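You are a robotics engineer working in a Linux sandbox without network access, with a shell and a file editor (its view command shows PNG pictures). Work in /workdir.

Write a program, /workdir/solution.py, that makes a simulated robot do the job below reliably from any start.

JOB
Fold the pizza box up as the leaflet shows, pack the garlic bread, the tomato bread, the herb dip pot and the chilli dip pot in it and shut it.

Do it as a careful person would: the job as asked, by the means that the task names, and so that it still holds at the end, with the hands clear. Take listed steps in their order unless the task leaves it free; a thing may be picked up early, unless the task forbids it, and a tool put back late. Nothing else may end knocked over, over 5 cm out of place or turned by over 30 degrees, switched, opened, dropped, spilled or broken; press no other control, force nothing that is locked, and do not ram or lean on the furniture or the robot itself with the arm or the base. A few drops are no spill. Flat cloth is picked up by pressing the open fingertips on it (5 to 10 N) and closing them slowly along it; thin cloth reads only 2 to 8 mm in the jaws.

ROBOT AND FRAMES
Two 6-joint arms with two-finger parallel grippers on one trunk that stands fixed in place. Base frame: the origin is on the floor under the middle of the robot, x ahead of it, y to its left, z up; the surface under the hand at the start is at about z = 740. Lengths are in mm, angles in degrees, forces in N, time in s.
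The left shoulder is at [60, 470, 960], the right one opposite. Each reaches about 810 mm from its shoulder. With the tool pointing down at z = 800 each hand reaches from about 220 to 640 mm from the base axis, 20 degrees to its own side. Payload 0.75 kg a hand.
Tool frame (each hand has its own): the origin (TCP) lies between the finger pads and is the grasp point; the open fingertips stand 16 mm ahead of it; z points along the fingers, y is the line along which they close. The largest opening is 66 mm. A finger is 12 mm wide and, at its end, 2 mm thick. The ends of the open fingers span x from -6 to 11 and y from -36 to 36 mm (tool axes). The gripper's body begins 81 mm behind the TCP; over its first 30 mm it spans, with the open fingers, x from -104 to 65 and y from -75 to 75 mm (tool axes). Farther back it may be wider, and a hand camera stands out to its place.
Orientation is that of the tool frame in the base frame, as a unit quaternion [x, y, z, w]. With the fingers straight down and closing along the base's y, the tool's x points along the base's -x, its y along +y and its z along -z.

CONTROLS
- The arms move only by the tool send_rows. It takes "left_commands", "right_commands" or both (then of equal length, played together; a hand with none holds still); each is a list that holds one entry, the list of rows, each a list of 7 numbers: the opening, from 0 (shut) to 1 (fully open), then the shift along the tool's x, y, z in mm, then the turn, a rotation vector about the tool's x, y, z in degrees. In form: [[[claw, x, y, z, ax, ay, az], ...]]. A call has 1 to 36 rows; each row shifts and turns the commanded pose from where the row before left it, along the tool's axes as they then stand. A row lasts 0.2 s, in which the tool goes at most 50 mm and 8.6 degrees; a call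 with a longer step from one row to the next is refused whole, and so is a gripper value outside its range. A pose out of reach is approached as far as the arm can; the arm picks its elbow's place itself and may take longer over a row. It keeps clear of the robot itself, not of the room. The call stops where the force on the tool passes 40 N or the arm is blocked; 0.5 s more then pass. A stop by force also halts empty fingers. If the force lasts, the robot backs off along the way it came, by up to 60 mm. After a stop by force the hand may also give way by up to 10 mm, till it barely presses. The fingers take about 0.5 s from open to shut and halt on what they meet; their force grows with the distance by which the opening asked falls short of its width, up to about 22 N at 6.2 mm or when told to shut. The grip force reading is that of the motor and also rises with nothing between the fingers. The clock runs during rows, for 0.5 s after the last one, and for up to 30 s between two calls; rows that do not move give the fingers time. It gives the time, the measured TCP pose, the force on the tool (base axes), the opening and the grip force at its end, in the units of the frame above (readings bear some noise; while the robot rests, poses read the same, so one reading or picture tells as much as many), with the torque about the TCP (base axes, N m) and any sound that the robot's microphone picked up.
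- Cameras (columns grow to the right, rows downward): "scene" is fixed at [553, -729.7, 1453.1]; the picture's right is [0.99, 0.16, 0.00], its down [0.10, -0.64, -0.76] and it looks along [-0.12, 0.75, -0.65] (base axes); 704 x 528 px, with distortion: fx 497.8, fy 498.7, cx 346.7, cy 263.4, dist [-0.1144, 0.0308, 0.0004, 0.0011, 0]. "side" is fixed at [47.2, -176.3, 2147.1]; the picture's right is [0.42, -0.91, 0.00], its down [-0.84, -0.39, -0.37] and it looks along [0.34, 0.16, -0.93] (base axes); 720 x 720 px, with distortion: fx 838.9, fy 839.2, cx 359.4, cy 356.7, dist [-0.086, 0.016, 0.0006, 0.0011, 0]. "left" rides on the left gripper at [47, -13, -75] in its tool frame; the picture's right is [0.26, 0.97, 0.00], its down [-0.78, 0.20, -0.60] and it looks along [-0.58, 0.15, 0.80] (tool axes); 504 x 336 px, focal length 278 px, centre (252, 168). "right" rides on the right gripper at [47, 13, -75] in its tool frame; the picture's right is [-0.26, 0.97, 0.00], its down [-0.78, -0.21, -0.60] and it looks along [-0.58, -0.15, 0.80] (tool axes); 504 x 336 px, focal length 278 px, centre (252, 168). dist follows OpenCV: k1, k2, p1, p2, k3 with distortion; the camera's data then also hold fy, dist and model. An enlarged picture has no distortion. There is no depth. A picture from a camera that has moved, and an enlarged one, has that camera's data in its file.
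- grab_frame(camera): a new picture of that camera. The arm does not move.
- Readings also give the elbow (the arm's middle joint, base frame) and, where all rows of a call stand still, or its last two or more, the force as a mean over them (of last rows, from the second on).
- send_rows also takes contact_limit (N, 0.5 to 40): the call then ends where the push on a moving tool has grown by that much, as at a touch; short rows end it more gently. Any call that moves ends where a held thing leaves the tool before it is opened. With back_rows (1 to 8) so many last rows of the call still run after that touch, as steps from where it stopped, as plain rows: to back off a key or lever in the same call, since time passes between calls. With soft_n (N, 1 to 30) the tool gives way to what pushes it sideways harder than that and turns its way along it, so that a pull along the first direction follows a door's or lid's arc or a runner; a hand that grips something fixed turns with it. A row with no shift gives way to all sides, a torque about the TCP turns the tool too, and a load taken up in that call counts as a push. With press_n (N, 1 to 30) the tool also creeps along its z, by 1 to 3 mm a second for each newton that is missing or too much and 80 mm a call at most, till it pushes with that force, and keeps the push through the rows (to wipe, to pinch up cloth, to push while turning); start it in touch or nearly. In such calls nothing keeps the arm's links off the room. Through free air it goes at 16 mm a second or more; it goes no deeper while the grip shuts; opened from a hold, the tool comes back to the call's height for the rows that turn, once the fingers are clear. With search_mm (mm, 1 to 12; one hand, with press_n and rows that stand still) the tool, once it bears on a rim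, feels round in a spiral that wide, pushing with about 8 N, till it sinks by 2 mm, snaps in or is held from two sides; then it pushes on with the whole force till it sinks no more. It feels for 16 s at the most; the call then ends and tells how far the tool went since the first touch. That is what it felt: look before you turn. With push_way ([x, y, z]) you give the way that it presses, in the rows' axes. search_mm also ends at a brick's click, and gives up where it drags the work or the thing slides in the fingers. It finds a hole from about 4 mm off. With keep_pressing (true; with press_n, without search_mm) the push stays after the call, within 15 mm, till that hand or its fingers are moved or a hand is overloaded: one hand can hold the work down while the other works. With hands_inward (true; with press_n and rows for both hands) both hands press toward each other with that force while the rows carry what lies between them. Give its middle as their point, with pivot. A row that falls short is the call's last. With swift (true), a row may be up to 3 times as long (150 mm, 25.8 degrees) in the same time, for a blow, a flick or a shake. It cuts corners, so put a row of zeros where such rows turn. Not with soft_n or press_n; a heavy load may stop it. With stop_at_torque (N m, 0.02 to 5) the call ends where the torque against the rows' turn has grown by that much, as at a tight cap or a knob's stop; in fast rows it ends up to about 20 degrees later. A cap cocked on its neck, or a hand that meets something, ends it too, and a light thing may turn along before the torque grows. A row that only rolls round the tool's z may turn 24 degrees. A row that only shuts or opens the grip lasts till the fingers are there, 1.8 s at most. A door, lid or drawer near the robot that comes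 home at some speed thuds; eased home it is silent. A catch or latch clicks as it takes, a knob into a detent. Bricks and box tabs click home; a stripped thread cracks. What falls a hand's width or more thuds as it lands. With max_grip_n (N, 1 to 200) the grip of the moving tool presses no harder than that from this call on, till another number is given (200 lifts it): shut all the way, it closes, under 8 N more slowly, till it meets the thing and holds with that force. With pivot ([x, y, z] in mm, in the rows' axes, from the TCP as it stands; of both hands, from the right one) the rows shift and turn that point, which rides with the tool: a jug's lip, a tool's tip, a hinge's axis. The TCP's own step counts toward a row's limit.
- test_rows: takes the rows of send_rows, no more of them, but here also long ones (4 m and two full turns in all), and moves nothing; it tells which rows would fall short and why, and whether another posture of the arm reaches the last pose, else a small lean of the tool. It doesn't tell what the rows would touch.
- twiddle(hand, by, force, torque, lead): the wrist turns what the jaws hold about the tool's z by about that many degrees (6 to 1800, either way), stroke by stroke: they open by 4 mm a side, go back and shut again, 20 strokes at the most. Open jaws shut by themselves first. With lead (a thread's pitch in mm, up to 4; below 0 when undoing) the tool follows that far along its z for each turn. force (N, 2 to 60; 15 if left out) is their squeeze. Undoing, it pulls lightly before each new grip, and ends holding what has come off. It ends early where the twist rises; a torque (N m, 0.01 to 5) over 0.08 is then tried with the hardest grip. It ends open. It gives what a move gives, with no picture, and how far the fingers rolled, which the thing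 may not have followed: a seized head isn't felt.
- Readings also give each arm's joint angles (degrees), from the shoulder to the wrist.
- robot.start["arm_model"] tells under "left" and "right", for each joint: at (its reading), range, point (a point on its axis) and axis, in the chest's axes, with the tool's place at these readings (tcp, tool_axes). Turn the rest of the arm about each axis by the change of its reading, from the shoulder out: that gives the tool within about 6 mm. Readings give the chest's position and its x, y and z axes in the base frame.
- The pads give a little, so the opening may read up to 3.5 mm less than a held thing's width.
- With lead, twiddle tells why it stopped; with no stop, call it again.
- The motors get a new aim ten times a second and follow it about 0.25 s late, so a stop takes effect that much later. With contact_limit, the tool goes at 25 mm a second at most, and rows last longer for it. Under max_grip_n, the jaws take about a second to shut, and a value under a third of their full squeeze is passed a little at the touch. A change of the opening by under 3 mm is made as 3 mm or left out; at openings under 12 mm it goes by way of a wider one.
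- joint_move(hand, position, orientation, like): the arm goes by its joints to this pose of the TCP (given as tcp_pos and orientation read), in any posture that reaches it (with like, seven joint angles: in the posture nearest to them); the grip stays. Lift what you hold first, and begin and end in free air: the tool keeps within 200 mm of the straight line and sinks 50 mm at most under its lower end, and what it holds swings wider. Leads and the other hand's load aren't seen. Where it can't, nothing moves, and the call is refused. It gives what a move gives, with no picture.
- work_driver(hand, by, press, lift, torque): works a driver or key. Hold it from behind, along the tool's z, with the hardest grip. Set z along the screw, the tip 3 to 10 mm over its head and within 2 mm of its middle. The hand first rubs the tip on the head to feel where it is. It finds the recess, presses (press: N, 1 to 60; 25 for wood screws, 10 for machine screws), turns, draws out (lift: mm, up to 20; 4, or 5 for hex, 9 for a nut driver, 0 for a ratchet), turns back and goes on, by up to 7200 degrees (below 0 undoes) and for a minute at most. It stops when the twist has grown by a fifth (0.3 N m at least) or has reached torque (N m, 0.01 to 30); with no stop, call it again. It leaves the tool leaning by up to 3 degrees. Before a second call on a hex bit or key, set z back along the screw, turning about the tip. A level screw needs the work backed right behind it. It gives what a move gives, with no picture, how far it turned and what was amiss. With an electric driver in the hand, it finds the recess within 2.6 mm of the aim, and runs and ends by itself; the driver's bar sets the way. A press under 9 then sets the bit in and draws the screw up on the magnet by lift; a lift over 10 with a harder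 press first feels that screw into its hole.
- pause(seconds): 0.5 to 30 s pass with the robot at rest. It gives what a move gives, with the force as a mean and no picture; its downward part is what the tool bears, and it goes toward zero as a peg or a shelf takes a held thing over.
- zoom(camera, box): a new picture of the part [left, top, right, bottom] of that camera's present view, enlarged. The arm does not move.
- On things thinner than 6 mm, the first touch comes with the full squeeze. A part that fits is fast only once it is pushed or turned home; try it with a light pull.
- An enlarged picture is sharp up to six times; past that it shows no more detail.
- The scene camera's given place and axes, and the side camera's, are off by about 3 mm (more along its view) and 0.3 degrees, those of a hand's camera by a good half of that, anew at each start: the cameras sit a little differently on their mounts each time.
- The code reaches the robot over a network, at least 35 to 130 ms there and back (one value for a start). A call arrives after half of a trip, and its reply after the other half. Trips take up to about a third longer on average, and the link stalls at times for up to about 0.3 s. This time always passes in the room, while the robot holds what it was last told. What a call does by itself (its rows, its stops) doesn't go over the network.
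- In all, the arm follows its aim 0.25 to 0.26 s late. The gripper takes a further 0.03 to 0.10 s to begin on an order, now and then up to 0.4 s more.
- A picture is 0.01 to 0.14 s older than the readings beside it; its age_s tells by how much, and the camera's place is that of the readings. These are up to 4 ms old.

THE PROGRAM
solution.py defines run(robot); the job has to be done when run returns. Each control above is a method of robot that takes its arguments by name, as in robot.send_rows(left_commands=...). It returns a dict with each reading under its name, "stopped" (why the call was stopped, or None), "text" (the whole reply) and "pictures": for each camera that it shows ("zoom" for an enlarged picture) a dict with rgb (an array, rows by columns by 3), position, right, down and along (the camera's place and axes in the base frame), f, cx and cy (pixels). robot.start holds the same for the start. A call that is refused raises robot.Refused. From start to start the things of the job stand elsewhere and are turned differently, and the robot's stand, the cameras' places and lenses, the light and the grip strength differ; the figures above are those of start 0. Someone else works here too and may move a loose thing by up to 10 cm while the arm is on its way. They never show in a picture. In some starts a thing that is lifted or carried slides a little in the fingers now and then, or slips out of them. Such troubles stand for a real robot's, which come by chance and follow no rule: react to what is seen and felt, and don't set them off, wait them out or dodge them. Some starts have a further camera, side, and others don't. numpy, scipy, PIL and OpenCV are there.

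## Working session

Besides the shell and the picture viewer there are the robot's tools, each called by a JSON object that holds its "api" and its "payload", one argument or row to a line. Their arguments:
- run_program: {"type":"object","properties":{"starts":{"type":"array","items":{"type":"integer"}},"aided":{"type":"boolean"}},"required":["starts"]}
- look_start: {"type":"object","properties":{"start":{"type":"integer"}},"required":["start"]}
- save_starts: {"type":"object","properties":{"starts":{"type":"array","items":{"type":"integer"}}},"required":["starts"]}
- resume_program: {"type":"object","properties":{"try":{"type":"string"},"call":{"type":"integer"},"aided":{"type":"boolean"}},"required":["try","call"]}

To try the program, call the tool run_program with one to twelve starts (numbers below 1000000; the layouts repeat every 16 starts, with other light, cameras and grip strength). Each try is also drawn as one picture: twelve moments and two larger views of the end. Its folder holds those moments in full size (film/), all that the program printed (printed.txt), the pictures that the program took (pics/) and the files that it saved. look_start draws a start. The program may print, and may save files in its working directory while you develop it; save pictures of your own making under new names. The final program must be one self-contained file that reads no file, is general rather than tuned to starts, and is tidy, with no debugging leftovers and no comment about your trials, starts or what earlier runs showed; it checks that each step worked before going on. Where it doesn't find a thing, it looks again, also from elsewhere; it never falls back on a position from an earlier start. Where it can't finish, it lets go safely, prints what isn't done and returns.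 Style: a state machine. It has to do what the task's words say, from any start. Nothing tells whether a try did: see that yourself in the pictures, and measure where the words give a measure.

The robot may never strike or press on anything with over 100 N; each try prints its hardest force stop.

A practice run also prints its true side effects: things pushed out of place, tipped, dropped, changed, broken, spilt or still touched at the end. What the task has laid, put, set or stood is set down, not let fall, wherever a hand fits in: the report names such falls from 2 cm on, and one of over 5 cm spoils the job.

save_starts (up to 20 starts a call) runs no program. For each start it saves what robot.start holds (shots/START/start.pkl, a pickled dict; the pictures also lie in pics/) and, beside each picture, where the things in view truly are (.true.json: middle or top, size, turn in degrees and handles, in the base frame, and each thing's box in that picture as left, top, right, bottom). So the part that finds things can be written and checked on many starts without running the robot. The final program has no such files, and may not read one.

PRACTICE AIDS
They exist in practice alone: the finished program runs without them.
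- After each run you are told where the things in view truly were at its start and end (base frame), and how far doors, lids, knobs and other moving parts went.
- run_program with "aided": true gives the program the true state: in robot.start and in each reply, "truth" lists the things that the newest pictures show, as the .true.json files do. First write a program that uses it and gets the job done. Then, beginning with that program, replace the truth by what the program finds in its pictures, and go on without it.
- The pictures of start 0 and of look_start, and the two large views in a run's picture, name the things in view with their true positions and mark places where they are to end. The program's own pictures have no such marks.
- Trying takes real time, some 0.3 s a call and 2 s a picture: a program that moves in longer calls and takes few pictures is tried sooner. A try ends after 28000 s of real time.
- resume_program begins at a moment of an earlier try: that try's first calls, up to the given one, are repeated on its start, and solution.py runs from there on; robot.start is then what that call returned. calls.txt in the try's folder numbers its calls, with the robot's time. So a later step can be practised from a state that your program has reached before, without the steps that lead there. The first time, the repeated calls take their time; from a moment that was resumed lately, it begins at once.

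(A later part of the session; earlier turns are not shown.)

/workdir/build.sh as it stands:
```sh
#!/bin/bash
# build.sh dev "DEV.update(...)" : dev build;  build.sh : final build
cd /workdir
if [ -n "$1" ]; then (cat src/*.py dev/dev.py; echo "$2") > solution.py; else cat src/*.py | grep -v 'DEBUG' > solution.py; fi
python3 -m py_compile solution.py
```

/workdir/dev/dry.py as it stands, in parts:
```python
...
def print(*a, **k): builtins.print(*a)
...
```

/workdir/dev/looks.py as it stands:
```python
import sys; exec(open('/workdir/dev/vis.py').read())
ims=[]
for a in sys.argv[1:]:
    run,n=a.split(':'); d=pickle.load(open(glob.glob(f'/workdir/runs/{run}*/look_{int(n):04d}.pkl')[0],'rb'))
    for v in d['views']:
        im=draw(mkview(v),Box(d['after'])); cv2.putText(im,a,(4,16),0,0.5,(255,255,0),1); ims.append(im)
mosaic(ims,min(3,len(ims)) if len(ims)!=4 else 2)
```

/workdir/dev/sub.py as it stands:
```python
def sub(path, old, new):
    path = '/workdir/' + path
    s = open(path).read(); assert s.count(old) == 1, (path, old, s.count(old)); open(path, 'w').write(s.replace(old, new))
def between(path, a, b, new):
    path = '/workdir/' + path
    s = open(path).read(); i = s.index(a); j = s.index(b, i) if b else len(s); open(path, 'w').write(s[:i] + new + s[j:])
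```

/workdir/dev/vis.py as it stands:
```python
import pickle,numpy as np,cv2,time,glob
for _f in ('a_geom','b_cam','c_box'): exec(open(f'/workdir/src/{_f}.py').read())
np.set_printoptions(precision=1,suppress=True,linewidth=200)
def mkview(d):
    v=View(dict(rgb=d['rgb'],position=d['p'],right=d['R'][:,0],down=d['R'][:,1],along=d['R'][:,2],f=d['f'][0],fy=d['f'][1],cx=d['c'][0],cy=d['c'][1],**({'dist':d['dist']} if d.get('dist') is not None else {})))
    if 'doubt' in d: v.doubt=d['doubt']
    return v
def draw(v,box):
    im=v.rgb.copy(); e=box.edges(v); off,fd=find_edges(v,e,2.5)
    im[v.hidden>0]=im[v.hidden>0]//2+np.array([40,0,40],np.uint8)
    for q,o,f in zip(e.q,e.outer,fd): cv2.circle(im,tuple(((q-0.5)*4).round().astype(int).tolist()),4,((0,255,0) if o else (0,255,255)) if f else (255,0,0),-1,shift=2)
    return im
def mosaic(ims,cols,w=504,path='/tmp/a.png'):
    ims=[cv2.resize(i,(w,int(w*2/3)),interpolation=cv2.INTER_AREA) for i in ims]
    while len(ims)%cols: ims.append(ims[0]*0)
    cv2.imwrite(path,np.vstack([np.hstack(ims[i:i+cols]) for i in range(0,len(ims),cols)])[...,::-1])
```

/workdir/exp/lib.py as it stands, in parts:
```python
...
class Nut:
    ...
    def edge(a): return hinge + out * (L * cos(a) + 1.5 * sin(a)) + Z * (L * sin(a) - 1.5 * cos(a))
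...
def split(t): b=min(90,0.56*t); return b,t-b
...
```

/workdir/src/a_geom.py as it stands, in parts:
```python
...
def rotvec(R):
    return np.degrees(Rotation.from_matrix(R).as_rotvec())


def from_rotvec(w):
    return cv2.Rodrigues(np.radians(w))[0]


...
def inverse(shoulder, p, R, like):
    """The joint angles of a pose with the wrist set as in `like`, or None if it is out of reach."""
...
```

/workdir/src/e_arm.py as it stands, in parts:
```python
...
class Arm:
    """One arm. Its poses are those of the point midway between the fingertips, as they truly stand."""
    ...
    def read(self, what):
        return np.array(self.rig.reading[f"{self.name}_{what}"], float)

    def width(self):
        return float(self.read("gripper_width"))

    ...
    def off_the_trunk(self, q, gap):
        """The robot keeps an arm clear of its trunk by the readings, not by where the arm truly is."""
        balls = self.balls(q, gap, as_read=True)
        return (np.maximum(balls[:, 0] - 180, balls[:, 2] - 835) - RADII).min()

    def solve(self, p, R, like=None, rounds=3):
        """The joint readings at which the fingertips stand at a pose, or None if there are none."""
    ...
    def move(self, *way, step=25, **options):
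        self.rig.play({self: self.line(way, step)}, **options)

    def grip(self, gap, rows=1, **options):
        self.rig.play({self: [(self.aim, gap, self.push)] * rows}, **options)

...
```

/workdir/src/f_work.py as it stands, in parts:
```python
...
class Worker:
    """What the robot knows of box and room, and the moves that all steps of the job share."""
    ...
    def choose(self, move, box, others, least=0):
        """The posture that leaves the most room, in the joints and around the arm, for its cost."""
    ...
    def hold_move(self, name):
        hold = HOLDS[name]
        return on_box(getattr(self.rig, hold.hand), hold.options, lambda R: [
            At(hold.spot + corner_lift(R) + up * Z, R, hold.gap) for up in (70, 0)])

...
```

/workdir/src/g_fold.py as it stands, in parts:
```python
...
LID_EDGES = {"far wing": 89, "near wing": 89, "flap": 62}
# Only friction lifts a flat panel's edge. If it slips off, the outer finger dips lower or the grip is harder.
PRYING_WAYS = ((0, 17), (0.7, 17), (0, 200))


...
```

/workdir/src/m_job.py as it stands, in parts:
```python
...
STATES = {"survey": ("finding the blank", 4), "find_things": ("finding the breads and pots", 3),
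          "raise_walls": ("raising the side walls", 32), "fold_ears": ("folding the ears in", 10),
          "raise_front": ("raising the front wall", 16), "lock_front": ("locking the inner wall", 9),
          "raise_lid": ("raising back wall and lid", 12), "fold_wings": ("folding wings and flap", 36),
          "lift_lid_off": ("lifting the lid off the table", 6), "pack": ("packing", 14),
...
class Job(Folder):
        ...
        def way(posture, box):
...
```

```bash
cd /workdir && cat > /tmp/ex.py <<'EOF'
_rt = Arm.rows_to
def rt(self, q, gap, push):
    r = _rt(self, q, gap, push)
    if self.name == 'left' and any(f.name == 'pry' for f in traceback.extract_stack()) and not any(f.name == 'prepare' for f in traceback.extract_stack()):
        cq = inverse(self.shoulder, *self.sent, q)
        print(self.rig.n, 'aim', np.degrees(q), 'cmd', np.degrees(cq), 'trunk', round(self.off_the_trunk(cq, gap)), 'p', self.sent[0])
    return r
Arm.rows_to = rt
EOF
EXTRA=/tmp/ex.py python3 dev/dry.py 128_start186 107 fold_ears 2>&1 | head -64 | cut -c1-170; grep -n -E '^(12[0-4]|15[5-8])' runs/128_start186/calls.txt | cut -c1-300; grep 'STOP 123' runs/128_start186/log.txt;  grep 'STOP 175' runs/128_start193/log.txt
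```

```text
resume 128_start186 107
== raise_walls @107 t=0 cpu=0 [414.8 154.7   3.2]
   posture left 11 10
110 aim [-24.5  44.1  74.1 -18.7  58.   72.8] cmd [-24.3  43.5  73.3 -19.   57.8  73.1] trunk 211 p [530.7 197.5 810.7]
110 aim [-24.4  46.2  73.9 -19.2  56.7  73.5] cmd [-24.2  45.6  73.  -19.6  56.5  73.8] trunk 199 p [531.  197.5 792.7]
110 aim [-24.3  48.4  73.4 -19.8  55.5  74.3] cmd [-24.1  47.9  72.5 -20.1  55.3  74.6] trunk 185 p [531.4 197.4 774.6]
111 aim [-24.3  48.7  73.4 -19.8  55.2  74.4] cmd [-24.1  48.2  72.5 -20.2  55.   74.7] trunk 183 p [531.5 197.4 771.8]
111 aim [-24.3  49.   73.4 -19.9  54.9  74.5] cmd [-24.1  48.5  72.5 -20.3  54.7  74.8] trunk 181 p [531.5 197.4 769. ]
111 aim [-24.3  49.   73.4 -19.9  54.9  74.5] cmd [-24.1  49.3  73.9 -19.7  55.   74.8] trunk 179 p [520.6 203.7 754.5]
111 aim [-24.3  49.   73.4 -19.9  54.9  74.5] cmd [-24.1  50.1  74.3 -19.5  55.1  74.8] trunk 180 p [515.2 206.7 744.7]
111 aim [-24.3  49.   73.4 -19.9  54.9  74.5] cmd [-24.1  50.9  74.8 -19.3  55.1  74.8] trunk 180 p [509.7 209.8 735.1]
112 aim [-24.4  48.8  74.1 -19.8  53.9  74.7] cmd [-24.7  50.7  75.5 -19.2  53.8  75. ] trunk 177 p [508.1 205.5 733.9]
113 aim [-24.6  48.4  74.7 -19.7  53.   74.7] cmd [-24.8  50.3  76.2 -19.1  52.9  75. ] trunk 176 p [507.8 205.6 734.2]
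114 aim [-24.7  48.   75.4 -19.5  52.2  74.8] cmd [-24.9  49.9  76.9 -18.9  52.1  75.1] trunk 174 p [507.6 205.6 734.6]
115 aim [-24.8  47.7  76.1 -19.4  51.3  74.8] cmd [-25.   49.6  77.6 -18.8  51.2  75.1] trunk 173 p [507.3 205.6 734.9]
116 aim [-24.9  47.3  76.8 -19.3  50.4  74.9] cmd [-25.2  49.2  78.3 -18.7  50.4  75.2] trunk 171 p [507.  205.6 735.2]
117 aim [-25.   46.9  77.4 -19.1  49.6  74.9] cmd [-25.3  48.8  78.9 -18.6  49.5  75.2] trunk 170 p [506.8 205.7 735.5]
118 aim [-25.1  46.6  78.1 -19.   48.7  75. ] cmd [-25.4  48.5  79.6 -18.4  48.7  75.3] trunk 169 p [506.5 205.7 735.8]
119 aim [-25.1  46.6  78.1 -19.   48.7  75. ] cmd [-26.1  48.6  80.  -18.9  49.4  75.3] trunk 167 p [497.7 201.3 732.8]
120 aim [-25.1  46.6  78.1 -19.   48.7  75. ] cmd [-26.1  48.6  80.  -18.9  49.4  75.3] trunk 167 p [497.7 201.3 732.8]
121 aim [-25.2  46.2  78.8 -19.1  48.5  75. ] cmd [-26.2  48.3  80.7 -19.   48.9  75.3] trunk 168 p [495.9 201.  732.9]
121 aim [-25.5  45.4  80.4 -18.8  46.3  75.1] cmd [-26.5  47.4  82.3 -18.4  46.8  75.4] trunk 171 p [495.4 201.9 733.3]
121 aim [-25.8  44.5  82.  -18.4  44.2  75.1] cmd [-26.8  46.6  83.9 -18.   44.6  75.4] trunk 174 p [494.7 202.  733.9]
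121 aim [-26.1  43.7  83.5 -18.   42.   75.1] cmd [-27.1  45.8  85.4 -17.6  42.5  74.8] trunk 176 p [493.9 202.2 734.5]
121 aim [-26.5  42.9  85.1 -17.6  39.8  75. ] cmd [-27.4  45.   87.  -17.2  40.4  74.7] trunk 178 p [493.2 202.3 735.1]
121 aim [-26.8  42.2  86.5 -17.1  37.7  74.9] cmd [-27.7  44.3  88.5 -16.8  38.3  74.6] trunk 180 p [492.4 202.4 735.7]
121 aim [-27.1  41.5  88.  -16.6  35.5  74.7] cmd [-28.1  43.6  90.  -16.3  36.1  74.4] trunk 180 p [491.7 202.5 736.2]
121 aim [-27.5  40.8  89.4 -16.   33.3  74.5] cmd [-28.4  42.9  91.4 -15.8  34.   74.2] trunk 176 p [490.9 202.7 736.8]
121 aim [-27.8  40.2  90.9 -15.4  31.2  74.2] cmd [-28.7  42.3  92.8 -15.1  31.9  73.9] trunk 171 p [490.1 202.8 737.3]
121 aim [-28.1  39.5  92.2 -14.7  29.   73.7] cmd [-29.1  41.6  94.2 -14.5  29.7  73.4] trunk 167 p [489.3 202.9 737.8]
121 aim [-28.7  38.6  94.5 -13.2  25.3  72.7] cmd [-29.7  40.7  96.5 -13.   26.1  72.4] trunk 160 p [488.  203.2 738.6]
121 aim [-29.7  37.2  97.9  -9.9  19.5  70. ] cmd [-30.   39.2  99.6  -9.7  20.   69.7] trunk 151 p [493.2 206.7 743.5]
121 aim [-31.   36.  101.9  -1.6  12.5  62.4] cmd [-31.3  37.9 103.5  -1.5  13.2  62.1] trunk 148 p [490.4 207.1 744.8]
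121 aim [-32.4  35.1 105.5  24.1   6.3  37.1] cmd [-32.6  37.  107.2  24.2   6.9  36.8] trunk 146 p [488.  207.5 746.1]
121 aim [-33.7  34.6 109.   98.9   5.5 -37.3] cmd [-34.   36.6 110.7  98.9   5.  -37.6] trunk 140 p [483.3 205.3 746.8]
121 aim [-35.1  34.6 112.  130.9  11.5 -69. ] cmd [-35.3  36.6 113.7 130.8  10.8 -69.3] trunk 126 p [479.7 207.1 746.4]
121 aim [-36.5  35.1 114.5 140.   18.8 -78. ] cmd [-36.7  37.1 116.2 139.9  17.9 -78.3] trunk 114 p [476.9 208.  746.5]
121 aim [-36.5  35.1 114.5 140.   18.8 -78. ] cmd [-36.7  36.9 116.1 139.9  17.9 -78.3] trunk 114 p [478.2 207.2 748.5]
121 aim [-36.5  35.1 114.5 140.   18.8 -78. ] cmd [-36.7  36.7 116.  140.   18.  -78.3] trunk 114 p [479.6 206.5 750.6]
121 aim [-36.5  35.1 114.5 140.   18.8 -78. ] cmd [-36.7  36.6 115.9 140.   18.1 -78.3] trunk 115 p [480.9 205.7 752.6]
121 aim [-36.5  35.1 114.5 140.   18.8 -78. ] cmd [-36.7  36.4 115.8 140.   18.2 -78.3] trunk 115 p [482.2 204.9 754.7]
121 aim [-36.5  35.1 114.5 140.   18.8 -78. ] cmd [-36.7  36.3 115.7 140.   18.3 -78.3] trunk 115 p [483.5 204.2 756.8]
122 aim [-36.5  35.1 114.5 140.   18.8 -78. ] cmd [-36.7  36.  115.5 140.   18.5 -78.3] trunk 116 p [485.8 202.9 760.5]
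122 aim [-36.5  35.1 114.5 140.   18.8 -78. ] cmd [-36.7  35.7 115.3 140.1  18.6 -78.3] trunk 116 p [488.  201.5 764.3]
122 aim [-36.5  35.1 114.5 140.   18.8 -78. ] cmd [-36.7  35.4 115.1 140.1  18.8 -78.3] trunk 117 p [490.3 200.3 768.1]
122 aim [-36.5  35.1 114.5 140.   18.8 -78. ] cmd [-36.7  35.1 115.  140.1  18.9 -78.3] trunk 118 p [492.5 199.  771.9]
122 aim [-35.   34.7 111.8 130.7  11.5 -68.7] cmd [-34.7  34.5 112.1 130.5  11.4 -68.4] trunk 133 p [499.  202.  773.2]
122 aim [-33.6  34.7 108.7  97.1   5.5 -35.3] cmd [-33.3  32.9 107.9  96.9   5.3 -35. ] trunk 149 p [513.  193.9 794.3]
122 aim [-32.2  35.1 105.   22.7   6.6  38.8] cmd [-31.9  34.6 104.1  22.5   6.5  39.1] trunk 165 p [516.9 195.8 784.2]
122 aim [-30.6  36.3 100.5  -4.   14.3  64.9] cmd [-30.3  35.8  99.7  -4.3  14.2  65.2] trunk 169 p [520.5 196.7 782. ]
122 aim [-29.   38.1  95.5 -11.7  22.9  71.7] cmd [-28.8  37.6  94.7 -12.   22.9  72. ] trunk 169 p [523.3 197.1 779.3]
122 aim [-27.6  40.5  90.1 -15.3  31.7  74.2] cmd [-27.3  39.9  89.2 -15.6  31.7  74.5] trunk 180 p [526.1 197.3 776.5]
123 aim [-27.6  40.5  90.1 -15.3  31.7  74.2] cmd [-27.3  39.9  89.2 -15.6  31.7  74.5] trunk 180 p [526.1 197.3 776.5]
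123 aim [-27.6  40.5  90.1 -15.3  31.7  74.2] cmd [-27.3  39.9  89.2 -15.6  31.7  74.5] trunk 180 p [526.1 197.3 776.5]
123 aim [-27.6  40.5  90.1 -15.3  31.7  74.2] cmd [-27.3  39.9  89.2 -15.6  31.7  74.5] trunk 180 p [526.1 197.3 776.5]
123 aim [-27.6  38.   90.  -14.3  34.1  73. ] cmd [-27.3  35.9  89.2 -14.3  34.1  72.7] trunk 193 p [529.9 196.  811.7]
123 aim [-27.6  35.7  89.7 -13.5  36.6  72. ] cmd [-27.3  33.6  88.8 -13.4  36.6  71.7] trunk 209 p [529.1 196.4 831.7]
123 aim [-27.6  33.6  89.2 -12.7  39.2  71. ] cmd [-27.3  31.5  88.3 -12.6  39.2  70.7] trunk 214 p [528.3 196.7 851.8]
== raise_walls @126 t=23 cpu=1 [414.8 154.7   3.2]
== raise_walls @139 t=51 cpu=1 [414.8 154.7   3.2]
   posture right 12 3
== raise_walls @152 t=80 cpu=2 [414.8 154.7   3.2]
== fold_ears @152 t=80 cpu=2 [414.8 154.7   3.2]
HALT
120:120 268.1 s send_rows
121:121 273.7 s send_rows
122:122 279.3 s send_rows
123:123 281.7 s send_rows
124:124 282.6 s joint_move
155:155 344.6 s send_rows
156:156 350.2 s send_rows
157:157 352.8 s send_rows
158:158 353.7 s joint_move
  STOP 123 send_rows left hand out of reach, approached as far as the arm can: row 7 (row 7: the arm can't take that pose from this posture; short by 9.0 mm and 5.0 degrees)
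  STOP 175 send_rows left hand out of reach, approached as far as the arm can: row 16 (row 16: the arm can't take that pose from this posture; short by 3.0 mm and 4.0 degrees)
```

```bash
cd /workdir && cat > dev/prystats.py <<'EOF'
import re,glob,sys,collections
S=collections.defaultdict(list)
for pat in sys.argv[1:]:
  for f in sorted(glob.glob(f'/workdir/runs/{pat}/log.txt')):
    blocks=open(f).read().split('\n== ')
    last={}
    for b in blocks:
        ws=re.findall(r'^   w (\S+) (\S+)(?: (\S+))?$',b,re.M)
        looks=re.findall(r'look \d+ \S \S+ \[.*?\] err (?:\[.*?\])? ?(.*)',b)
        res={}
        for l in looks:
            for k,v in re.findall(r'(\w+) (-?\d+)',l): res[k]=int(v)
        if ws and not b.startswith('pack'):
            for k in ('nW','fW','nWg','fWg','flap','WT'):
                if k in res:
                    post=re.findall(r'posture (\w+) (\d+) (\d+)',b)
                    S[k].append((f.split('/')[-2][-3:],last.get(k,0),res[k]+(res.get('IW',0) if k=='WT' else 0),'reach' if 'out of reach' in b else 'force' if 'STOP' in b else '',float(ws[0][0])));break
        last.update(res)
for k,v in S.items():
    first={}
    for r in v: first.setdefault(r[0],[]).append(r)
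    print(k,len(v),'tries in',len(first),'runs; first-try ok',sum(x[0][2]>=(11 if k=='WT' else 15) for x in first.values()),'reach',sum(r[3]=='reach' for r in v),'force',sum(r[3]=='force' for r in v))
    print('    ',' '.join(n+':'+','.join(f"{r[2]}{r[3][:1]}" for r in x) for n,x in first.items()))
EOF
python3 dev/prystats.py '114_*'; echo; python3 dev/prystats.py '128_*'
```

```text
nW 17 tries in 12 runs; first-try ok 7 reach 0 force 0
     176:8,34 177:3,27 178:0,22 179:24 180:25 181:24 182:22 183:19 184:11,35 185:6,29 188:27 190:16
fW 26 tries in 12 runs; first-try ok 0 reach 13 force 2
     176:7,25 177:4r,18r 178:2r,15r,35 179:7,28 180:12,21f 181:3,21 182:4,19r 183:11r,23r 184:6f,13r,16r 185:5r,18r 188:11,28 190:11r,23r
WT 12 tries in 12 runs; first-try ok 12 reach 0 force 0
     176:12 177:14 178:15 179:16 180:19 181:14 182:15 183:16 184:13 185:15 188:17 190:18
flap 12 tries in 12 runs; first-try ok 12 reach 0 force 0
     176:27 177:27 178:29 179:29 180:33 181:25 182:27 183:34 184:16 185:30 188:30 190:31
fWg 22 tries in 12 runs; first-try ok 2 reach 0 force 0
     176:6,22 177:6,33 178:2,26 179:10,35 180:20 181:11,33 182:11,23 183:6,32 184:8,29 185:9,33 188:14,33 190:27
nWg 25 tries in 12 runs; first-try ok 8 reach 0 force 0
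     176:26 177:0,5,25 178:0,0,0,0,0,0,0,0,3,29 179:4,20 180:27 181:26 182:12,21 183:20 184:26 185:20 188:37 190:22

nW 21 tries in 12 runs; first-try ok 5 reach 0 force 0
     186:20 187:2,17 189:2,22 191:18 192:0,7,28 193:1,5,26 194:4,25 195:26 196:16 197:34 198:12,24 199:1,23
fW 25 tries in 11 runs; first-try ok 0 reach 17 force 1
     186:7r,29r 187:8r,23r 189:4r,17r 191:9,27f 192:9r,28 193:0r,1r,0,4,16 194:7r,21r 195:5r,19r 196:5,25 198:10r,27r 199:5r,18r
WT 11 tries in 11 runs; first-try ok 11 reach 0 force 0
     186:15 187:13 189:12 191:14 192:15 193:16 194:17 195:13 196:15 198:17 199:16
flap 12 tries in 11 runs; first-try ok 10 reach 0 force 0
     186:25 187:24 189:25 191:25 192:25 193:27 194:29 195:25 196:23 198:26 199:9,33
fWg 21 tries in 11 runs; first-try ok 1 reach 0 force 0
     186:13,35 187:0,16 189:10,28 191:25 192:12,34 193:13,35 194:10,27 195:14,31 196:11,34 198:12,32 199:13,34
nWg 27 tries in 11 runs; first-try ok 3 reach 0 force 3
     186:2,32 187:22 189:0,27 191:7,26 192:7,25 193:0,11,23 194:8,34 195:0,0,0f,0,0,1f,25 196:23 198:24 199:0,2,3f,24
```

```bash
cd /workdir && diff <(sed -n '/def pry/,/def bend/p' backup/src_114/g_fold.py) <(sed -n '/def pry/,/def bend/p' src/g_fold.py); grep -A2 -h '^   w [0-9.]* [0-9.]*' runs/128_start195/log.txt | grep -E '^   w|Wg' | tail -24 | cut -c1-120 | paste - - ; ls exp | tail -20
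```

```text
15c15,17
<         start = lever(R, -4, OPEN)
---
>         dip, grip = PRYING_WAYS[self.tries[name] % len(PRYING_WAYS) if self.box[name] < 4 else 0]
>         self.tries[name] += 1
>         start, level = lever(R, -4, OPEN), -4
21,26c23,27
<             for roll in np.arange(-3.4, 0.5, 0.6):
<                 if arm.read("wrist_torque") @ self.box.B @ cross(out, Z) < -0.3:
<                     break
<                 self.go(arm, lever(R, roll, OPEN))
<             self.go(arm, At(push=-21 * Z - 4.5 * out))
<             arm.grip(0, max_grip_n=17)
---
>             while level < 0 and arm.read("wrist_torque") @ self.box.B @ cross(out, Z) > -0.3:
>                 level += 0.6
>                 self.go(arm, lever(R, level, OPEN))
>             self.go(arm, lever(R, level - dip, OPEN)._replace(push=-21 * Z - 4.5 * out))
>             arm.grip(0, max_grip_n=grip)
28c29
<             behind, rolls = np.clip(arm.width() - length, 0, 26), np.linspace(3.5, 44.5, 8)
---
>             behind, rolls = np.clip(arm.width() - length, 0, 26), np.r_[0:14:1.5, 16, 20:45:4.9]
   w 59.1 50.4 50.4	   w 59.8 52.9
   w 58.4 50.6	   w 59.6 50.4 50.4
   w 61.2 47.6 47.6	   w 61.2 47.4 47.4
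  look 431 r 0.97/161 [366.1 107.2   0.1] err  fWg 14	   w 60.0 46.5 46.5
  look 451 r 0.97/176 [366.7 107.5  -0.4] err  fWg 31	   w 59.3 47.1 47.1
  look 519 r 0.98/210 [420.2 122.9   0.1] err  nWg 0	   w 56.1 45.5 45.5
  look 537 r 0.98/207 [419.9 123.2   0.2] err  nWg 0	   w 38.6 38.9
  look 555 r 0.97/188 [422.1 127.7   2.2] err  nWg 0	   w 59.6 47.1 47.1
  look 579 r 0.98/202 [422.2 128.    2.1] err  nWg 0	   w 55.7 44.4 44.4
  look 598 r 0.98/218 [421.9 128.1   2.1] err  nWg 0	   w 38.0 37.7
  look 619 r 0.98/202 [425.6 132.8   3.9] err  nWg 1	   w 58.2 45.5 45.5
  look 640 r 0.97/198 [426.5 131.8   4. ] err  nWg 25	
e6.py
e7.py
e8.py
e9.py
lib.py
x1.py
x2.py
x3.py
x3b.py
x4.py
x5.py
x6.py
x7.py
xlib.py
y1.py
y2.py
z1.py
z2.py
z3.py
z4.py
```

```bash
cd /workdir && for d in runs/1{15,16,17,18,19,20,21,22,23,24,25,26,27}_*; do if grep -q '^resume 114_start178' $d/log.txt 2>/dev/null; then echo "$d: $(grep -E '^   w |nWg' $d/log.txt | sed -E 's/.*(nWg -?[0-9]+(\/-?[0-9]+)?).*/\1/' | tr -s ' ' | tr '\n' ';' | cut -c1-420)"; fi; done; cat exp/z4.py | head -60
```

```text
runs/119_start178: 
runs/120_start178: 
runs/121_start178:  w 60.5 47.7 47.7;nWg 0/0; w 59.2 46.2 46.2;nWg 0/0; w 57.0 47.7 47.7;nWg 0/0; w 58.9 46.2 46.2;nWg 0/1; w 56.7 44.6 44.6;nWg 13/14; w 56.7 45.0 45.0;nWg 32/32; w 2.2;nWg 61/60;nWg 101/100; w 2.2; w 42.8; w 40.0; w 41.9; w 39.7; w 48.4; w 48.4; w 48.7; w 48.4;
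runs/122_start178: 
runs/123_start178: 
runs/124_start178:  w 59.5 46.2 46.2;nWg 0/0; w 56.4 43.7 43.7;nWg 0/0; w 58.9 47.1 47.1;nWg 0/0; w 55.2 45.0 45.0;nWg 1/1; w 56.7 42.8 42.8;nWg 5/5; w 59.8 46.8 46.8;nWg 24/24; w 2.2;nWg 62/60;nWg 103/99; w 2.2;nWg 101/85; w 42.5; w 39.7; w 42.2; w 39.4; w 49.3; w 49.0; w 49.3; w 49.3;nWg 85;nWg 106/103;nWg 106/89;nWg 106/89;
runs/125_start178: 
runs/126_start178:  w 58.9 45.9 45.9;nWg 0/0; w 55.5 45.6 45.6;nWg 0/0; w 49.9 37.5 37.5;nWg 4/5; w 57.4 44.6 44.6;nWg 26/26; w 2.2;nWg 62/60;nWg 103/102; w 2.2;nWg 93/92; w 42.5; w 40.0; w 42.5; w 39.4; w 49.9; w 49.9; w 49.9; w 49.6;nWg 92;nWg 74/92;
def exp(self):
    arm, out = self.left, -X
    self.rig.n = 75
    for a in self.rig.arms:
        a.aim = a.lead = a.joints(); a.gap = a.width(); a.sent = a.read_pose()
    P = (-100, 30, 10)
    arm.resync()
    arm.move(At(gap=58, rows=4), max_grip_n=200)
    p, R = arm.aimed()
    o = self.box.B @ out; ax = cross(o, Z)
    s = np.sign(R[:, 1] @ o)
    tip = p - s * R[:, 1] * 29
    def rolled(a, up=0): return At(tip + turn(ax, -a) @ (p - tip) + up * Z, turn(ax, -a) @ R)
    def stuck(tag):
        tell(self, tag, arm, P, 45, ('scene',)); return _true(self.rig)['base'] > 0.5
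    arm.move(rolled(0, 8)); stuck('up')
    arm.move(rolled(0), *(rolled(a) for a in (10, 20, 30)), rolled(30, 8))
    if not stuck('unrolled'): return
    arm.move(rolled(30))
    self.hold('floor from behind')
    for up in (5, 10, 15, 20, 30, 45):
        arm.move(rolled(30, up))
        if not stuck(f'up {up}') and up >= 10: break
DEV.update(exp=exp, resume=('102_start9', 60))
```

```bash
cd /workdir && cat > /tmp/ex.py <<'EOF'
_prep = Worker.prepare
def prep(self, move, hold=None, *a, **k):
    if traceback.extract_stack()[-2].name == 'pry':
        hc = self.choose(self.hold_move(hold), self.box, None)
        for cost, R in sorted(move.options, key=lambda o: o[0]):
            st = move.way(R, self.box); qs = []
            a0, a1, a2 = st[:3]
            q = None; mn = 999
            for p0, p1 in ((a0, a1), (a1, a2)):
                for t in np.linspace(0, 1, 12):
                    q = move.arm.solve(p0.p + t * (p1.p - p0.p), p0.R @ from_rotvec(t * rotvec(p0.R.T @ p1.R)), q)
                    if q is None: mn = -1; break
                    mn = min(mn, np.degrees(q[4]))
            c = self.choose(move._replace(options=[(0, R)]), self.box, hc.balls, -30)
            if mn > 0: print('   option cost %.0f lean %.0f x %s room %.0f least q5 %.0f' % (cost, np.degrees(np.arcsin(R[1, 2])), R[:, 0], c.room, mn))
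        raise _Halt
Worker.prepare = prep
EOF
for a in "128_start186 107" "128_start193 160" "128_start187 $(grep -m1 -B3 'out of reach' runs/128_start187/log.txt | grep -oP '== raise_walls @\K\d+' | tail -1)"; do EXTRA=/tmp/ex.py python3 dev/dry.py $a fold_ears 2>&1 | cut -c1-170; done
```

```text
resume 128_start186 107
== raise_walls @107 t=0 cpu=0 [414.8 154.7   3.2]
   option cost 0 lean 0 x [0. 1. 0.] room -23 least q5 27
   option cost 5 lean -8 x [ 0.   1.  -0.1] room -6 least q5 15
   option cost 5 lean 8 x [0.  1.  0.1] room -24 least q5 38
   option cost 10 lean -16 x [ 0.   1.  -0.3] room 11 least q5 4
   option cost 10 lean 16 x [0.  1.  0.3] room -16 least q5 48
   option cost 19 lean -32 x [ 0.  -0.8  0.5] room 14 least q5 17
HALT
resume 128_start193 160
== raise_walls @160 t=0 cpu=0 [418.4 123.9  -2.5]
   option cost 0 lean 0 x [0. 1. 0.] room -29 least q5 27
   option cost 5 lean -8 x [ 0.   1.  -0.1] room -7 least q5 16
   option cost 5 lean 8 x [0.  1.  0.1] room -1 least q5 38
   option cost 10 lean -16 x [ 0.   1.  -0.3] room 10 least q5 5
   option cost 19 lean -32 x [ 0.  -0.8  0.5] room 16 least q5 18
HALT
Traceback (most recent call last):
  File "/workdir/dev/dry.py", line 7, in <module>
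    DEV.update(resume=(sys.argv[1], int(sys.argv[2])), until=(sys.argv[3:] or [None])[0], max_trouble=0)
                                    ~~~^^^^^^^^^^^^^
ValueError: invalid literal for int() with base 10: 'fold_ears'
```

```bash
cd /workdir && python3 - <<'EOF'
exec(open('dev/sub.py').read())
sub('src/g_fold.py','''# Only friction lifts a flat panel's edge. If it slips off, the outer finger dips lower or the grip is harder.
PRYING_WAYS = ((0, 17), (0.7, 17), (0, 200))
''','''# Only friction lifts a flat panel's edge. If it slips off, the outer finger dips lower, or the hand rolls more slowly.
BRISK, SLOW = np.linspace(3.5, 44.5, 8), np.r_[0:14:1.5, 16, 20:45:4.9]
PRYING_WAYS = ((0, BRISK), (0.7, BRISK), (0, SLOW), (0.7, SLOW))
''')
sub('src/g_fold.py','dip, grip = PRYING_WAYS','dip, rolls = PRYING_WAYS')
sub('src/g_fold.py','arm.grip(0, max_grip_n=grip)','arm.grip(0, max_grip_n=17)')
sub('src/g_fold.py','behind, rolls = np.clip(arm.width() - length, 0, 26), np.r_[0:14:1.5, 16, 20:45:4.9]','behind = np.clip(arm.width() - length, 0, 26)')
sub('src/m_job.py','"raise_walls": ("raising the side walls", 32)','"raise_walls": ("raising the side walls", 40)')
sub('src/m_job.py','("folding wings and flap", 36)','("folding wings and flap", 44)')
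EOF
sed -n '/== fold_wings @4[0-9][0-9]/,$p' runs/128_start196/log.txt | grep -B12 -A14 'missed the front' | cut -c1-160; grep -B10 -A8 'STOP 296' runs/128_start187/log.txt | cut -c1-160;  grep -B7 -A8 'STOP 421' runs/128_start191/log.txt | cut -c1-160
```

```text
   posture right 11 5
  look 455 r 0.91/128 [385.2  78.7  -0.6] err  tip 0
   w 1.9
  look 463 r 0.94/192 [387.4  77.3  -1.8] err  fWg 61
== fold_wings @463 t=1045 real=951
  look 465 r 0.97/39 [387.9  77.5  -1.9] err  
   miss [-3.1 -4.2 -6.7] F [6.3 0.  6.3]
  look 473 r 0.96/201 [387.2  78.1  -1.9] err  fWg 105
== fold_wings @473 t=1076 real=976
slide [387.2  78.1  -1.9] to [400.  80.   0.]
  look 477 l 0.88/50 [386.1  67.6  -2. ] err  BW 15 lid -2
   pinch the front wall 0.0
While folding wings and flap: the left hand has missed the front wall
   at pinch < slide_box < arrange < prepare < pry < fold_wings
  look 490 * 0.95/568 [388.8  66.4  -1.5] err  
== fold_wings @490 t=1113 real=1000
   posture right 7 0
  look 494 r 1.00/28 [391.   65.9  -1.7] err  tip 6
   w 60.0 47.5 47.5
  look 507 r 0.94/220 [389.   67.4  -1.4] err  nWg 23
== fold_wings @507 t=1152 real=1029
slide [389.   67.4  -1.4] to [400.  80.   0.]
  look 511 l 1.00/47 [387.5  65.   -1.5] err  BW 15 lid -2
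   pinch the front wall 8.6
  look 519 l 0.72/98 [400.2  81.3  -0.1] err  
  look 523 r 1.00/28 [404.3  78.3  -0.6] err  tip 6
   w 1.9
  look 265 l 0.99/69 [405.5 139.9   1.9] err  
  look 271 l 0.97/192 [394.3 178.8   1.5] err  
   posture left 8 10
  look 276 l 0.98/45 [394.3 179.3   1.5] err  
   pinch the far back ear 1.7
  look 289 l 0.95/143 [394.1 179.3   1.6] err  fW 73 fBE 90
== fold_ears @289 t=679 real=592
== raise_walls @289 t=679 real=592
slide [394.1 179.3   1.6] to [414. 155.   0.]
  look 293 l 1.00/36 [394.1 179.3   1.5] err  
  STOP 296 send_rows stopped in row 6 (left hand): the force on the tool passed its limit at 40 N 
While raising the side walls: stopped in row 6 (left hand): the force on the tool passed its limit at 40 N (the readings are from after the stop); the commanded
   at call < _logged < play < slide_box < arrange < prepare < bend < raise_walls
  look 308 * 0.99/570 [395.2 177.3   1.7] err  
== raise_walls @308 t=719 real=615
slide [395.2 177.3   1.7] to [414. 155.   0.]
  look 310 l 1.00/40 [394.8 177.7   1.7] err  
  look 316 l 0.99/184 [418.4 155.1   0.1] err  
  look 318 l 0.96/27 [417.8 154.2   0.2] err  
  look 387 r 1.00/45 [393.5 103.9  -0.3] err  
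   w 60.5 45.5 45.5
  look 402 r 0.95/213 [392.6 103.4  -0.3] err  flap 25
== raise_lid @402 t=912 real=776
  look 404 r 1.00/46 [390.2 103.6  -0.3] err  
   pinch the flap 3.8
   pinch the flap 2.0
  STOP 421 send_rows stopped in row 6 (left hand): the force on the tool passed its limit at 40 N 
While raising back wall and lid: stopped in row 6 (left hand): the force on the tool passed its limit at 40 N (the readings are from after the stop); the comman
   at call < _logged < play < move < leave < lift_lid < raise_lid
  look 437 * 0.93/579 [391.1 101.    0.7] err  BW 2 lid -2 flap 34
== raise_lid @437 t=987 real=834
  look 441 r 1.00/44 [389.7 101.6   0.8] err  
   pinch the flap 1.8
   pinch the flap 2.0
  look 458 r 0.97/215 [383.7  97.3   1.4] err  tip 1 flap 34
```

```bash
cd /workdir && python3 dev/looks.py 128_start196:473 128_start196:477 128_start196:511 128_start187:293 && sed -n '473,482p' runs/128_start196/calls.txt; grep -h -A1 '^slide' runs/1{14,28}_*/log.txt | grep -A1 '^slide' | grep -v '^--' | paste - - | grep 'BW' | python3 -c "
import sys,re
for l in sys.stdin:
    a=re.findall(r'\[(.*?)\]',l); f=lambda s:[float(x) for x in s.split()]
    print([round(x-y,1) for x,y in zip(f(a[2]),f(a[0]))], re.search(r'\d\.\d\d/\d+',l).group(), end='; ')
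"
```

```text
473 1076.0 s grab_frame
474 1079.1 s send_rows
475 1082.9 s send_rows
476 1086.9 s send_rows
477 1086.9 s grab_frame
478 1088.5 s send_rows
479 1089.7 s send_rows
480 1090.7 s send_rows
481 1092.1 s send_rows
482 1093.6 s send_rows
[0.2, -7.2, -0.1] 0.76/25; [0.3, -3.0, 0.4] 0.96/24; [-1.4, -0.1, 0.0] 0.96/25; [-2.8, -16.0, -0.4] 0.65/20; [-0.9, -1.5, 0.0] 0.96/23; [0.4, -1.2, 0.0] 0.96/25; [-2.3, -0.9, 0.2] 0.96/51; [-0.1, 0.4, 0.0] 1.00/41; [0.2, -4.6, -0.2] 0.93/51; [0.0, -4.1, -0.2] 0.96/48; [-1.1, 0.4, -0.6] 0.95/39; [-1.2, 0.9, 0.0] 0.96/45; [-0.7, 0.9, -0.1] 0.92/33; [-1.4, -0.4, -0.2] 0.89/25; [0.3, -1.3, -0.2] 0.97/28; [-0.1, 2.2, -0.1] 0.95/41; [0.6, -0.3, -0.1] 0.98/54; [-0.4, 0.5, 0.0] 0.96/25; [0.8, -5.7, 0.0] 0.78/25; [0.0, -5.4, 0.5] 0.92/24; [0.9, -4.9, -0.3] 0.81/25; [0.1, -3.6, 0.3] 0.96/23; [-0.2, -3.7, 0.3] 0.96/22; [-0.1, -3.8, 0.2] 1.00/43; [-1.1, -10.5, -0.1] 0.88/50; [-1.5, -2.4, -0.1] 1.00/47; [-1.9, -5.1, -0.1] 0.96/25; [-0.6, -4.2, 0.0] 0.96/24; 
```

View /tmp/a.png

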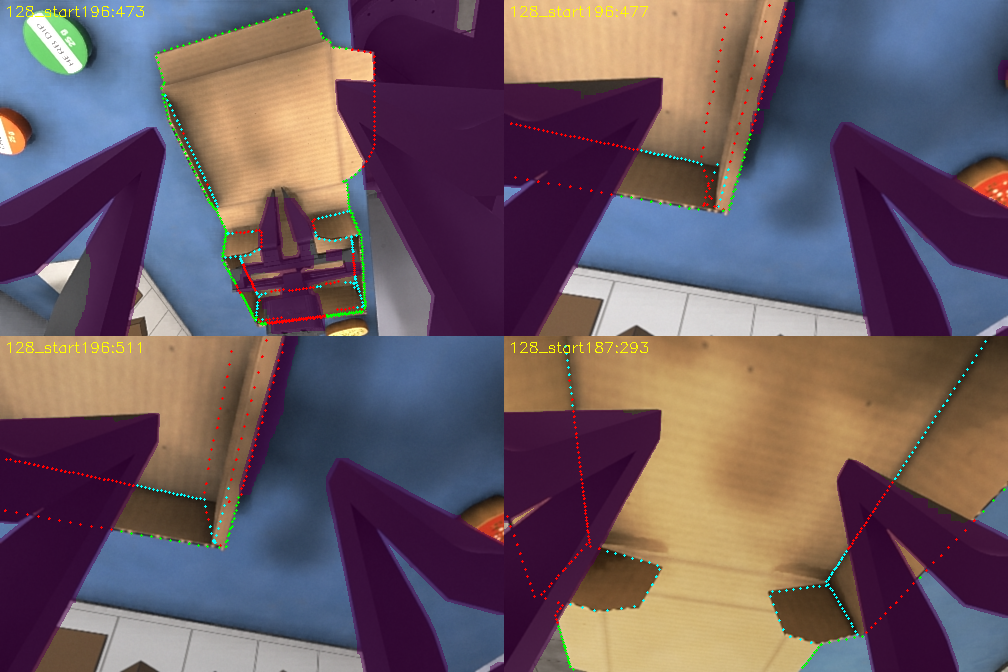

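```bash
cd /workdir && cat dev/dryall.sh; dev/dryall.sh 128_start{186,197}:60 2>&1 | tail -4 | cut -c1-200; ./build.sh dev "DEV.update(max_trouble=99)"
```

```text
#!/bin/bash
# dryall.sh run:call ... : dry runs, condensed
cd /workdir
one() { r=${1%%:*}; n=${1##*:}; python3 dev/dry.py "${r}" $n > /tmp/dry_$r.txt 2>&1; }
export -f one
printf '%s\n' "$@" | xargs -P2 -I{} bash -c 'one {}'
for a in "$@"; do r=${a%%:*}; echo "$r: slides $(grep -c '^slide' /tmp/dry_$r.txt) $(grep '^==' /tmp/dry_$r.txt | tail -1 | cut -c1-40) | $(grep 'posture\|prop\|lacks' /tmp/dry_$r.txt | awk '$1!="posture" || $3<6' | tr -s ' \n' ' ' | cut -c1-150) | $(grep -A1 'While\|Not done\|The box\|Error' /tmp/dry_$r.txt | tr '\n' ' ' | cut -c1-200)"; done
128_start186: slides 6 == check @608 t=1033 cpu=20 [420. 125.   |  posture right 3 0  | The box is folded, packed and shut. 
128_start197: slides 9 == check @639 t=1098 cpu=22 [419. 200.   |  | The box is folded, packed and shut. 
```

{"api": "run_program", "payload": {
  "starts": [197,200,201,202,203,204,205,206,207,208,209,210],
  "aided": false
}}

```text
start 197: the program ran to its end; ended at 1751 s after 811 calls; force stops 0; side effects: none; picture: runs/129_start197/film.png
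truly, at the start (base frame, mm): pizza box middle [481.0, 116.0, 741.0], turned -179.0 degrees; garlic bread middle [457.0, 434.0, 750.0], turned -86.0 degrees; pizza box inside top [481.0, 114.0, 743.0], turned -179.0 degrees; tomato bread middle [592.0, 399.0, 750.0], turned -94.0 degrees; herb dip pot middle [540.0, -309.0, 751.0], turned -72.0 degrees; chilli dip pot middle [693.0, -250.0, 751.0], turned -72.0 degrees; pizza box right front ear middle [363.0, 236.0, 741.0], turned to -0.0 degrees (shut 90.0, open 0.0); pizza box right back ear middle [368.0, -7.0, 741.0], turned to 0.0 degrees (shut 90.0, open 0.0); pizza box right side middle [365.0, 114.0, 741.0], turned to 0.0 degrees (shut 90.0, open 0.0); pizza box front wall middle [479.0, 237.0, 741.0], turned to -0.0 degrees (shut 90.0, open 0.0); pizza box right lid wing middle [380.0, -126.0, 741.0], turned to 0.0 degrees (shut 90.0, open 0.0); pizza box wall top middle [478.0, 264.0, 741.0], turned to -0.0 degrees (shut 90.0, open 0.0); pizza box inner wall middle [478.0, 291.0, 741.0], turned to 0.0 degrees (shut 90.0, open 0.0); pizza box back wall middle [483.0, -5.0, 741.0], turned to -0.0 degrees (shut 90.0, open 0.0); pizza box lid middle [486.0, -120.0, 741.0], turned to 0.0 degrees (shut 90.0, open 0.0); pizza box left front ear middle [594.0, 240.0, 741.0], turned to -0.0 degrees (shut 90.0, open 0.0)
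truly, at the end (base frame, mm): pizza box middle [412.0, 49.0, 741.0], turned 180.0 degrees; garlic bread middle [445.0, 73.0, 753.0], turned -179.0 degrees; pizza box inside top [412.0, 47.0, 743.0], turned 180.0 degrees; tomato bread middle [374.0, 82.0, 753.0], turned 2.0 degrees; herb dip pot middle [449.0, -1.0, 754.0], turned -131.0 degrees; chilli dip pot middle [670.0, -154.0, 751.0], turned -77.0 degrees; pump barrel middle [455.0, -492.0, 794.0], turned -90.0 degrees; pump plunger middle [455.0, -438.0, 811.0], turned -90.0 degrees; pump barrel middle [455.0, -382.0, 794.0], turned -90.0 degrees; pizza box lid flap middle [410.0, -266.0, 836.0], turned to 73.7 degrees (shut 90.0, open 0.0); pump plunger middle [455.0, -548.0, 811.0], turned -90.0 degrees; pizza box right lid wing middle [323.0, -176.0, 806.0], turned to 87.7 degrees (shut 90.0, open 0.0); pizza box lid middle [411.0, -180.0, 787.0], turned to -1.6 degrees (shut 90.0, open 0.0); pizza box left lid wing middle [494.0, -177.0, 806.0], turned to 102.5 degrees (shut 90.0, open 0.0); pizza box wall top middle [412.0, 142.0, 790.0], turned to 84.8 degrees (shut 90.0, open 0.0); pizza box right front ear middle [350.0, 142.0, 766.0], turned to 89.6 degrees (shut 90.0, open 0.0)
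truly, parts that move: pizza box right front ear turns from 90 (shut) to 0 (open) degrees: -0 at the start, -40.6 to 153.7 on the way, 89.6 at the end; pizza box right back ear turns from 90 (shut) to 0 (open) degrees: 0 at the start, -40.5 to 151.1 on the way, 88.6 at the end; pizza box right side turns from 90 (shut) to 0 (open) degrees: 0 at the start, 0 to 149.8 on the way, 89.9 at the end; pizza box front wall turns from 90 (shut) to 0 (open) degrees: -0 at the start, -0.2 to 90.6 on the way, 89.4 at the end; pizza box right lid wing turns from 90 (shut) to 0 (open) degrees: 0 at the start, 0 to 163.7 on the way, 87.7 at the end; pizza box wall top turns from 90 (shut) to 0 (open) degrees: -0 at the start, -0.1 to 97.5 on the way, 84.8 at the end; pizza box inner wall turns from 90 (shut) to 0 (open) degrees: 0 at the start, -3.5 to 107 on the way, 94.3 at the end; pizza box back wall turns from 90 (shut) to 0 (open) degrees: -0 at the start, -0.8 to 84.6 on the way, 20.2 at the end
While locking the inner wall: the box does not look as expected
While packing: the chilli dip pot is not where it was
While packing: the chilli dip pot is not where it was
While packing: the chilli dip pot is not where it was
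While packing: the chilli dip pot is not where it was
While packing: the chilli dip pot is not where it was
While packing: the chilli dip pot is not where it was
While packing: the chilli dip pot is not where it was
While packing: the chilli dip pot is not where it was
While packing: the chilli dip pot is not where it was
While packing: the chilli dip pot is not where it was
Not done: packing, bringing the lid over, shutting the lid, the last check

start 200: the program ran to its end; ended at 1717 s after 785 calls; force stops 1, the hardest at 40 N; side effects: none; picture: runs/129_start200/film.png
truly, at the start (base frame, mm): pizza box middle [446.0, 170.0, 741.0], turned -176.0 degrees; garlic bread middle [613.0, 402.0, 750.0], turned -90.0 degrees; pizza box inside top [446.0, 169.0, 743.0], turned -176.0 degrees; tomato bread middle [649.0, 506.0, 750.0], turned -90.0 degrees; herb dip pot middle [519.0, -301.0, 751.0], turned -71.0 degrees; chilli dip pot middle [684.0, -240.0, 751.0], turned -134.0 degrees; pizza box right lid wing middle [358.0, -76.0, 741.0], turned to 0.0 degrees (shut 90.0, open 0.0); pizza box right back ear middle [340.0, 42.0, 741.0], turned to 0.0 degrees (shut 90.0, open 0.0); pizza box lid middle [464.0, -65.0, 741.0], turned to 0.0 degrees (shut 90.0, open 0.0); pizza box back wall middle [455.0, 50.0, 741.0], turned to -0.0 degrees (shut 90.0, open 0.0); pizza box lid flap middle [472.0, -176.0, 741.0], turned to 0.0 degrees (shut 90.0, open 0.0); pizza box right front ear middle [321.0, 284.0, 741.0], turned to -0.0 degrees (shut 90.0, open 0.0); pizza box right side middle [330.0, 162.0, 741.0], turned to 0.0 degrees (shut 90.0, open 0.0); pizza box front wall middle [437.0, 291.0, 741.0], turned to -0.0 degrees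 (shut 90.0, open 0.0); pizza box left lid wing middle [569.0, -60.0, 741.0], turned to 0.0 degrees (shut 90.0, open 0.0); pizza box wall top middle [434.0, 318.0, 741.0], turned to -0.0 degrees (shut 90.0, open 0.0)
truly, at the end (base frame, mm): pizza box middle [422.0, 213.0, 741.0], turned -179.0 degrees; garlic bread middle [456.0, 241.0, 753.0], turned 3.0 degrees; pizza box inside top [422.0, 211.0, 743.0], turned -179.0 degrees; tomato bread middle [384.0, 247.0, 753.0], turned 2.0 degrees; herb dip pot middle [456.0, 163.0, 754.0], turned -159.0 degrees; chilli dip pot middle [389.0, 160.0, 754.0], turned -74.0 degrees; pump barrel middle [455.0, -492.0, 794.0], turned -90.0 degrees; pump plunger middle [455.0, -438.0, 811.0], turned -90.0 degrees; pump barrel middle [455.0, -382.0, 794.0], turned -90.0 degrees; pizza box wall top middle [421.0, 307.0, 790.0], turned to 87.5 degrees (shut 90.0, open 0.0); pump plunger middle [455.0, -548.0, 811.0], turned -90.0 degrees; pizza box front wall middle [420.0, 310.0, 766.0], turned to 89.4 degrees (shut 90.0, open 0.0); pizza box inner wall middle [421.0, 303.0, 766.0], turned to 91.6 degrees (shut 90.0, open 0.0); pizza box lid flap middle [421.0, 299.0, 763.0], turned to 86.0 degrees (shut 90.0, open 0.0); pizza box left front ear middle [483.0, 308.0, 766.0], turned to 89.6 degrees (shut 90.0, open 0.0); pizza box right side middle [330.0, 212.0, 766.0], turned to 89.5 degrees (shut 90.0, open 0.0)
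truly, parts that move: pizza box right lid wing turns from 90 (shut) to 0 (open) degrees: 0 at the start, 0 to 165 on the way, 94.4 at the end; pizza box right back ear turns from 90 (shut) to 0 (open) degrees: 0 at the start, -39.9 to 151.7 on the way, 89.6 at the end; pizza box lid turns from 90 (shut) to 0 (open) degrees: 0 at the start, -10.3 to 93.8 on the way, 93.8 at the end; pizza box back wall turns from 90 (shut) to 0 (open) degrees: -0 at the start, -1.5 to 90.6 on the way, 88.1 at the end; pizza box lid flap turns from 90 (shut) to 0 (open) degrees: 0 at the start, -25.9 to 125.7 on the way, 86 at the end; pizza box right front ear turns from 90 (shut) to 0 (open) degrees: -0 at the start, -40 to 153.4 on the way, 89.6 at the end; pizza box right side turns from 90 (shut) to 0 (open) degrees: 0 at the start, 0 to 149.6 on the way, 89.5 at the end; pizza box front wall turns from 90 (shut) to 0 (open) degrees: -0 at the start, -0.2 to 90.6 on the way, 89.4 at the end
While raising the side walls: stopped in row 1 (left hand): the force on the tool passed its limit at 40 N (the readings are from after the stop); the commanded pose is now the measured one
While folding wings and flap: the left hand has missed the front wall
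The box is folded, packed and shut.

start 201: the program ran to its end; ended at 1657 s after 741 calls; force stops 0; side effects: none; picture: runs/129_start201/film.png
truly, at the start (base frame, mm): pizza box middle [387.0, 186.0, 741.0], turned 175.0 degrees; garlic bread middle [364.0, 472.0, 750.0], turned -104.0 degrees; pizza box inside top [387.0, 184.0, 743.0], turned 175.0 degrees; tomato bread middle [571.0, 475.0, 750.0], turned -109.0 degrees; herb dip pot middle [329.0, -294.0, 751.0], turned -54.0 degrees; chilli dip pot middle [624.0, -279.0, 751.0], turned -91.0 degrees; pizza box lid middle [365.0, -49.0, 741.0], turned to 0.0 degrees (shut 90.0, open 0.0); pizza box wall top middle [401.0, 333.0, 741.0], turned to -0.0 degrees (shut 90.0, open 0.0); pizza box inner wall middle [403.0, 360.0, 741.0], turned to 0.0 degrees (shut 90.0, open 0.0); pizza box front wall middle [398.0, 306.0, 741.0], turned to -0.0 degrees (shut 90.0, open 0.0); pizza box right lid wing middle [260.0, -43.0, 741.0], turned to 0.0 degrees (shut 90.0, open 0.0); pizza box back wall middle [376.0, 66.0, 741.0], turned to -0.0 degrees (shut 90.0, open 0.0); pizza box left front ear middle [513.0, 297.0, 741.0], turned to -0.0 degrees (shut 90.0, open 0.0); pizza box left lid wing middle [470.0, -62.0, 741.0], turned to 0.0 degrees (shut 90.0, open 0.0); pizza box lid flap middle [355.0, -160.0, 741.0], turned to 0.0 degrees (shut 90.0, open 0.0); pizza box right front ear middle [283.0, 318.0, 741.0], turned to -0.0 degrees (shut 90.0, open 0.0)
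truly, at the end (base frame, mm): pizza box middle [422.0, 120.0, 741.0], turned -179.0 degrees; garlic bread middle [459.0, 149.0, 753.0], turned -177.0 degrees; tomato bread middle [384.0, 148.0, 753.0], turned -178.0 degrees; herb dip pot middle [455.0, 63.0, 754.0], turned -114.0 degrees; chilli dip pot middle [387.0, 61.0, 754.0], turned -1.0 degrees; pump barrel middle [355.0, -492.0, 794.0], turned -90.0 degrees; pump plunger middle [355.0, -438.0, 811.0], turned -90.0 degrees; pump barrel middle [355.0, -382.0, 794.0], turned -90.0 degrees; pump plunger middle [355.0, -548.0, 811.0], turned -90.0 degrees; sauce jar middle [520.0, -545.0, 780.0], turned -93.0 degrees; pizza box wall top middle [421.0, 213.0, 790.0], turned to 84.6 degrees (shut 90.0, open 0.0); pizza box right front ear middle [358.0, 212.0, 766.0], turned to 89.6 degrees (shut 90.0, open 0.0); pump lid middle [511.0, -416.0, 768.0], turned -86.0 degrees; pizza box front wall middle [421.0, 217.0, 766.0], turned to 89.4 degrees (shut 90.0, open 0.0); pizza box inner wall middle [421.0, 210.0, 767.0], turned to 94.5 degrees (shut 90.0, open 0.0); pizza box lid flap middle [421.0, 205.0, 766.0], turned to 86.2 degrees (shut 90.0, open 0.0)
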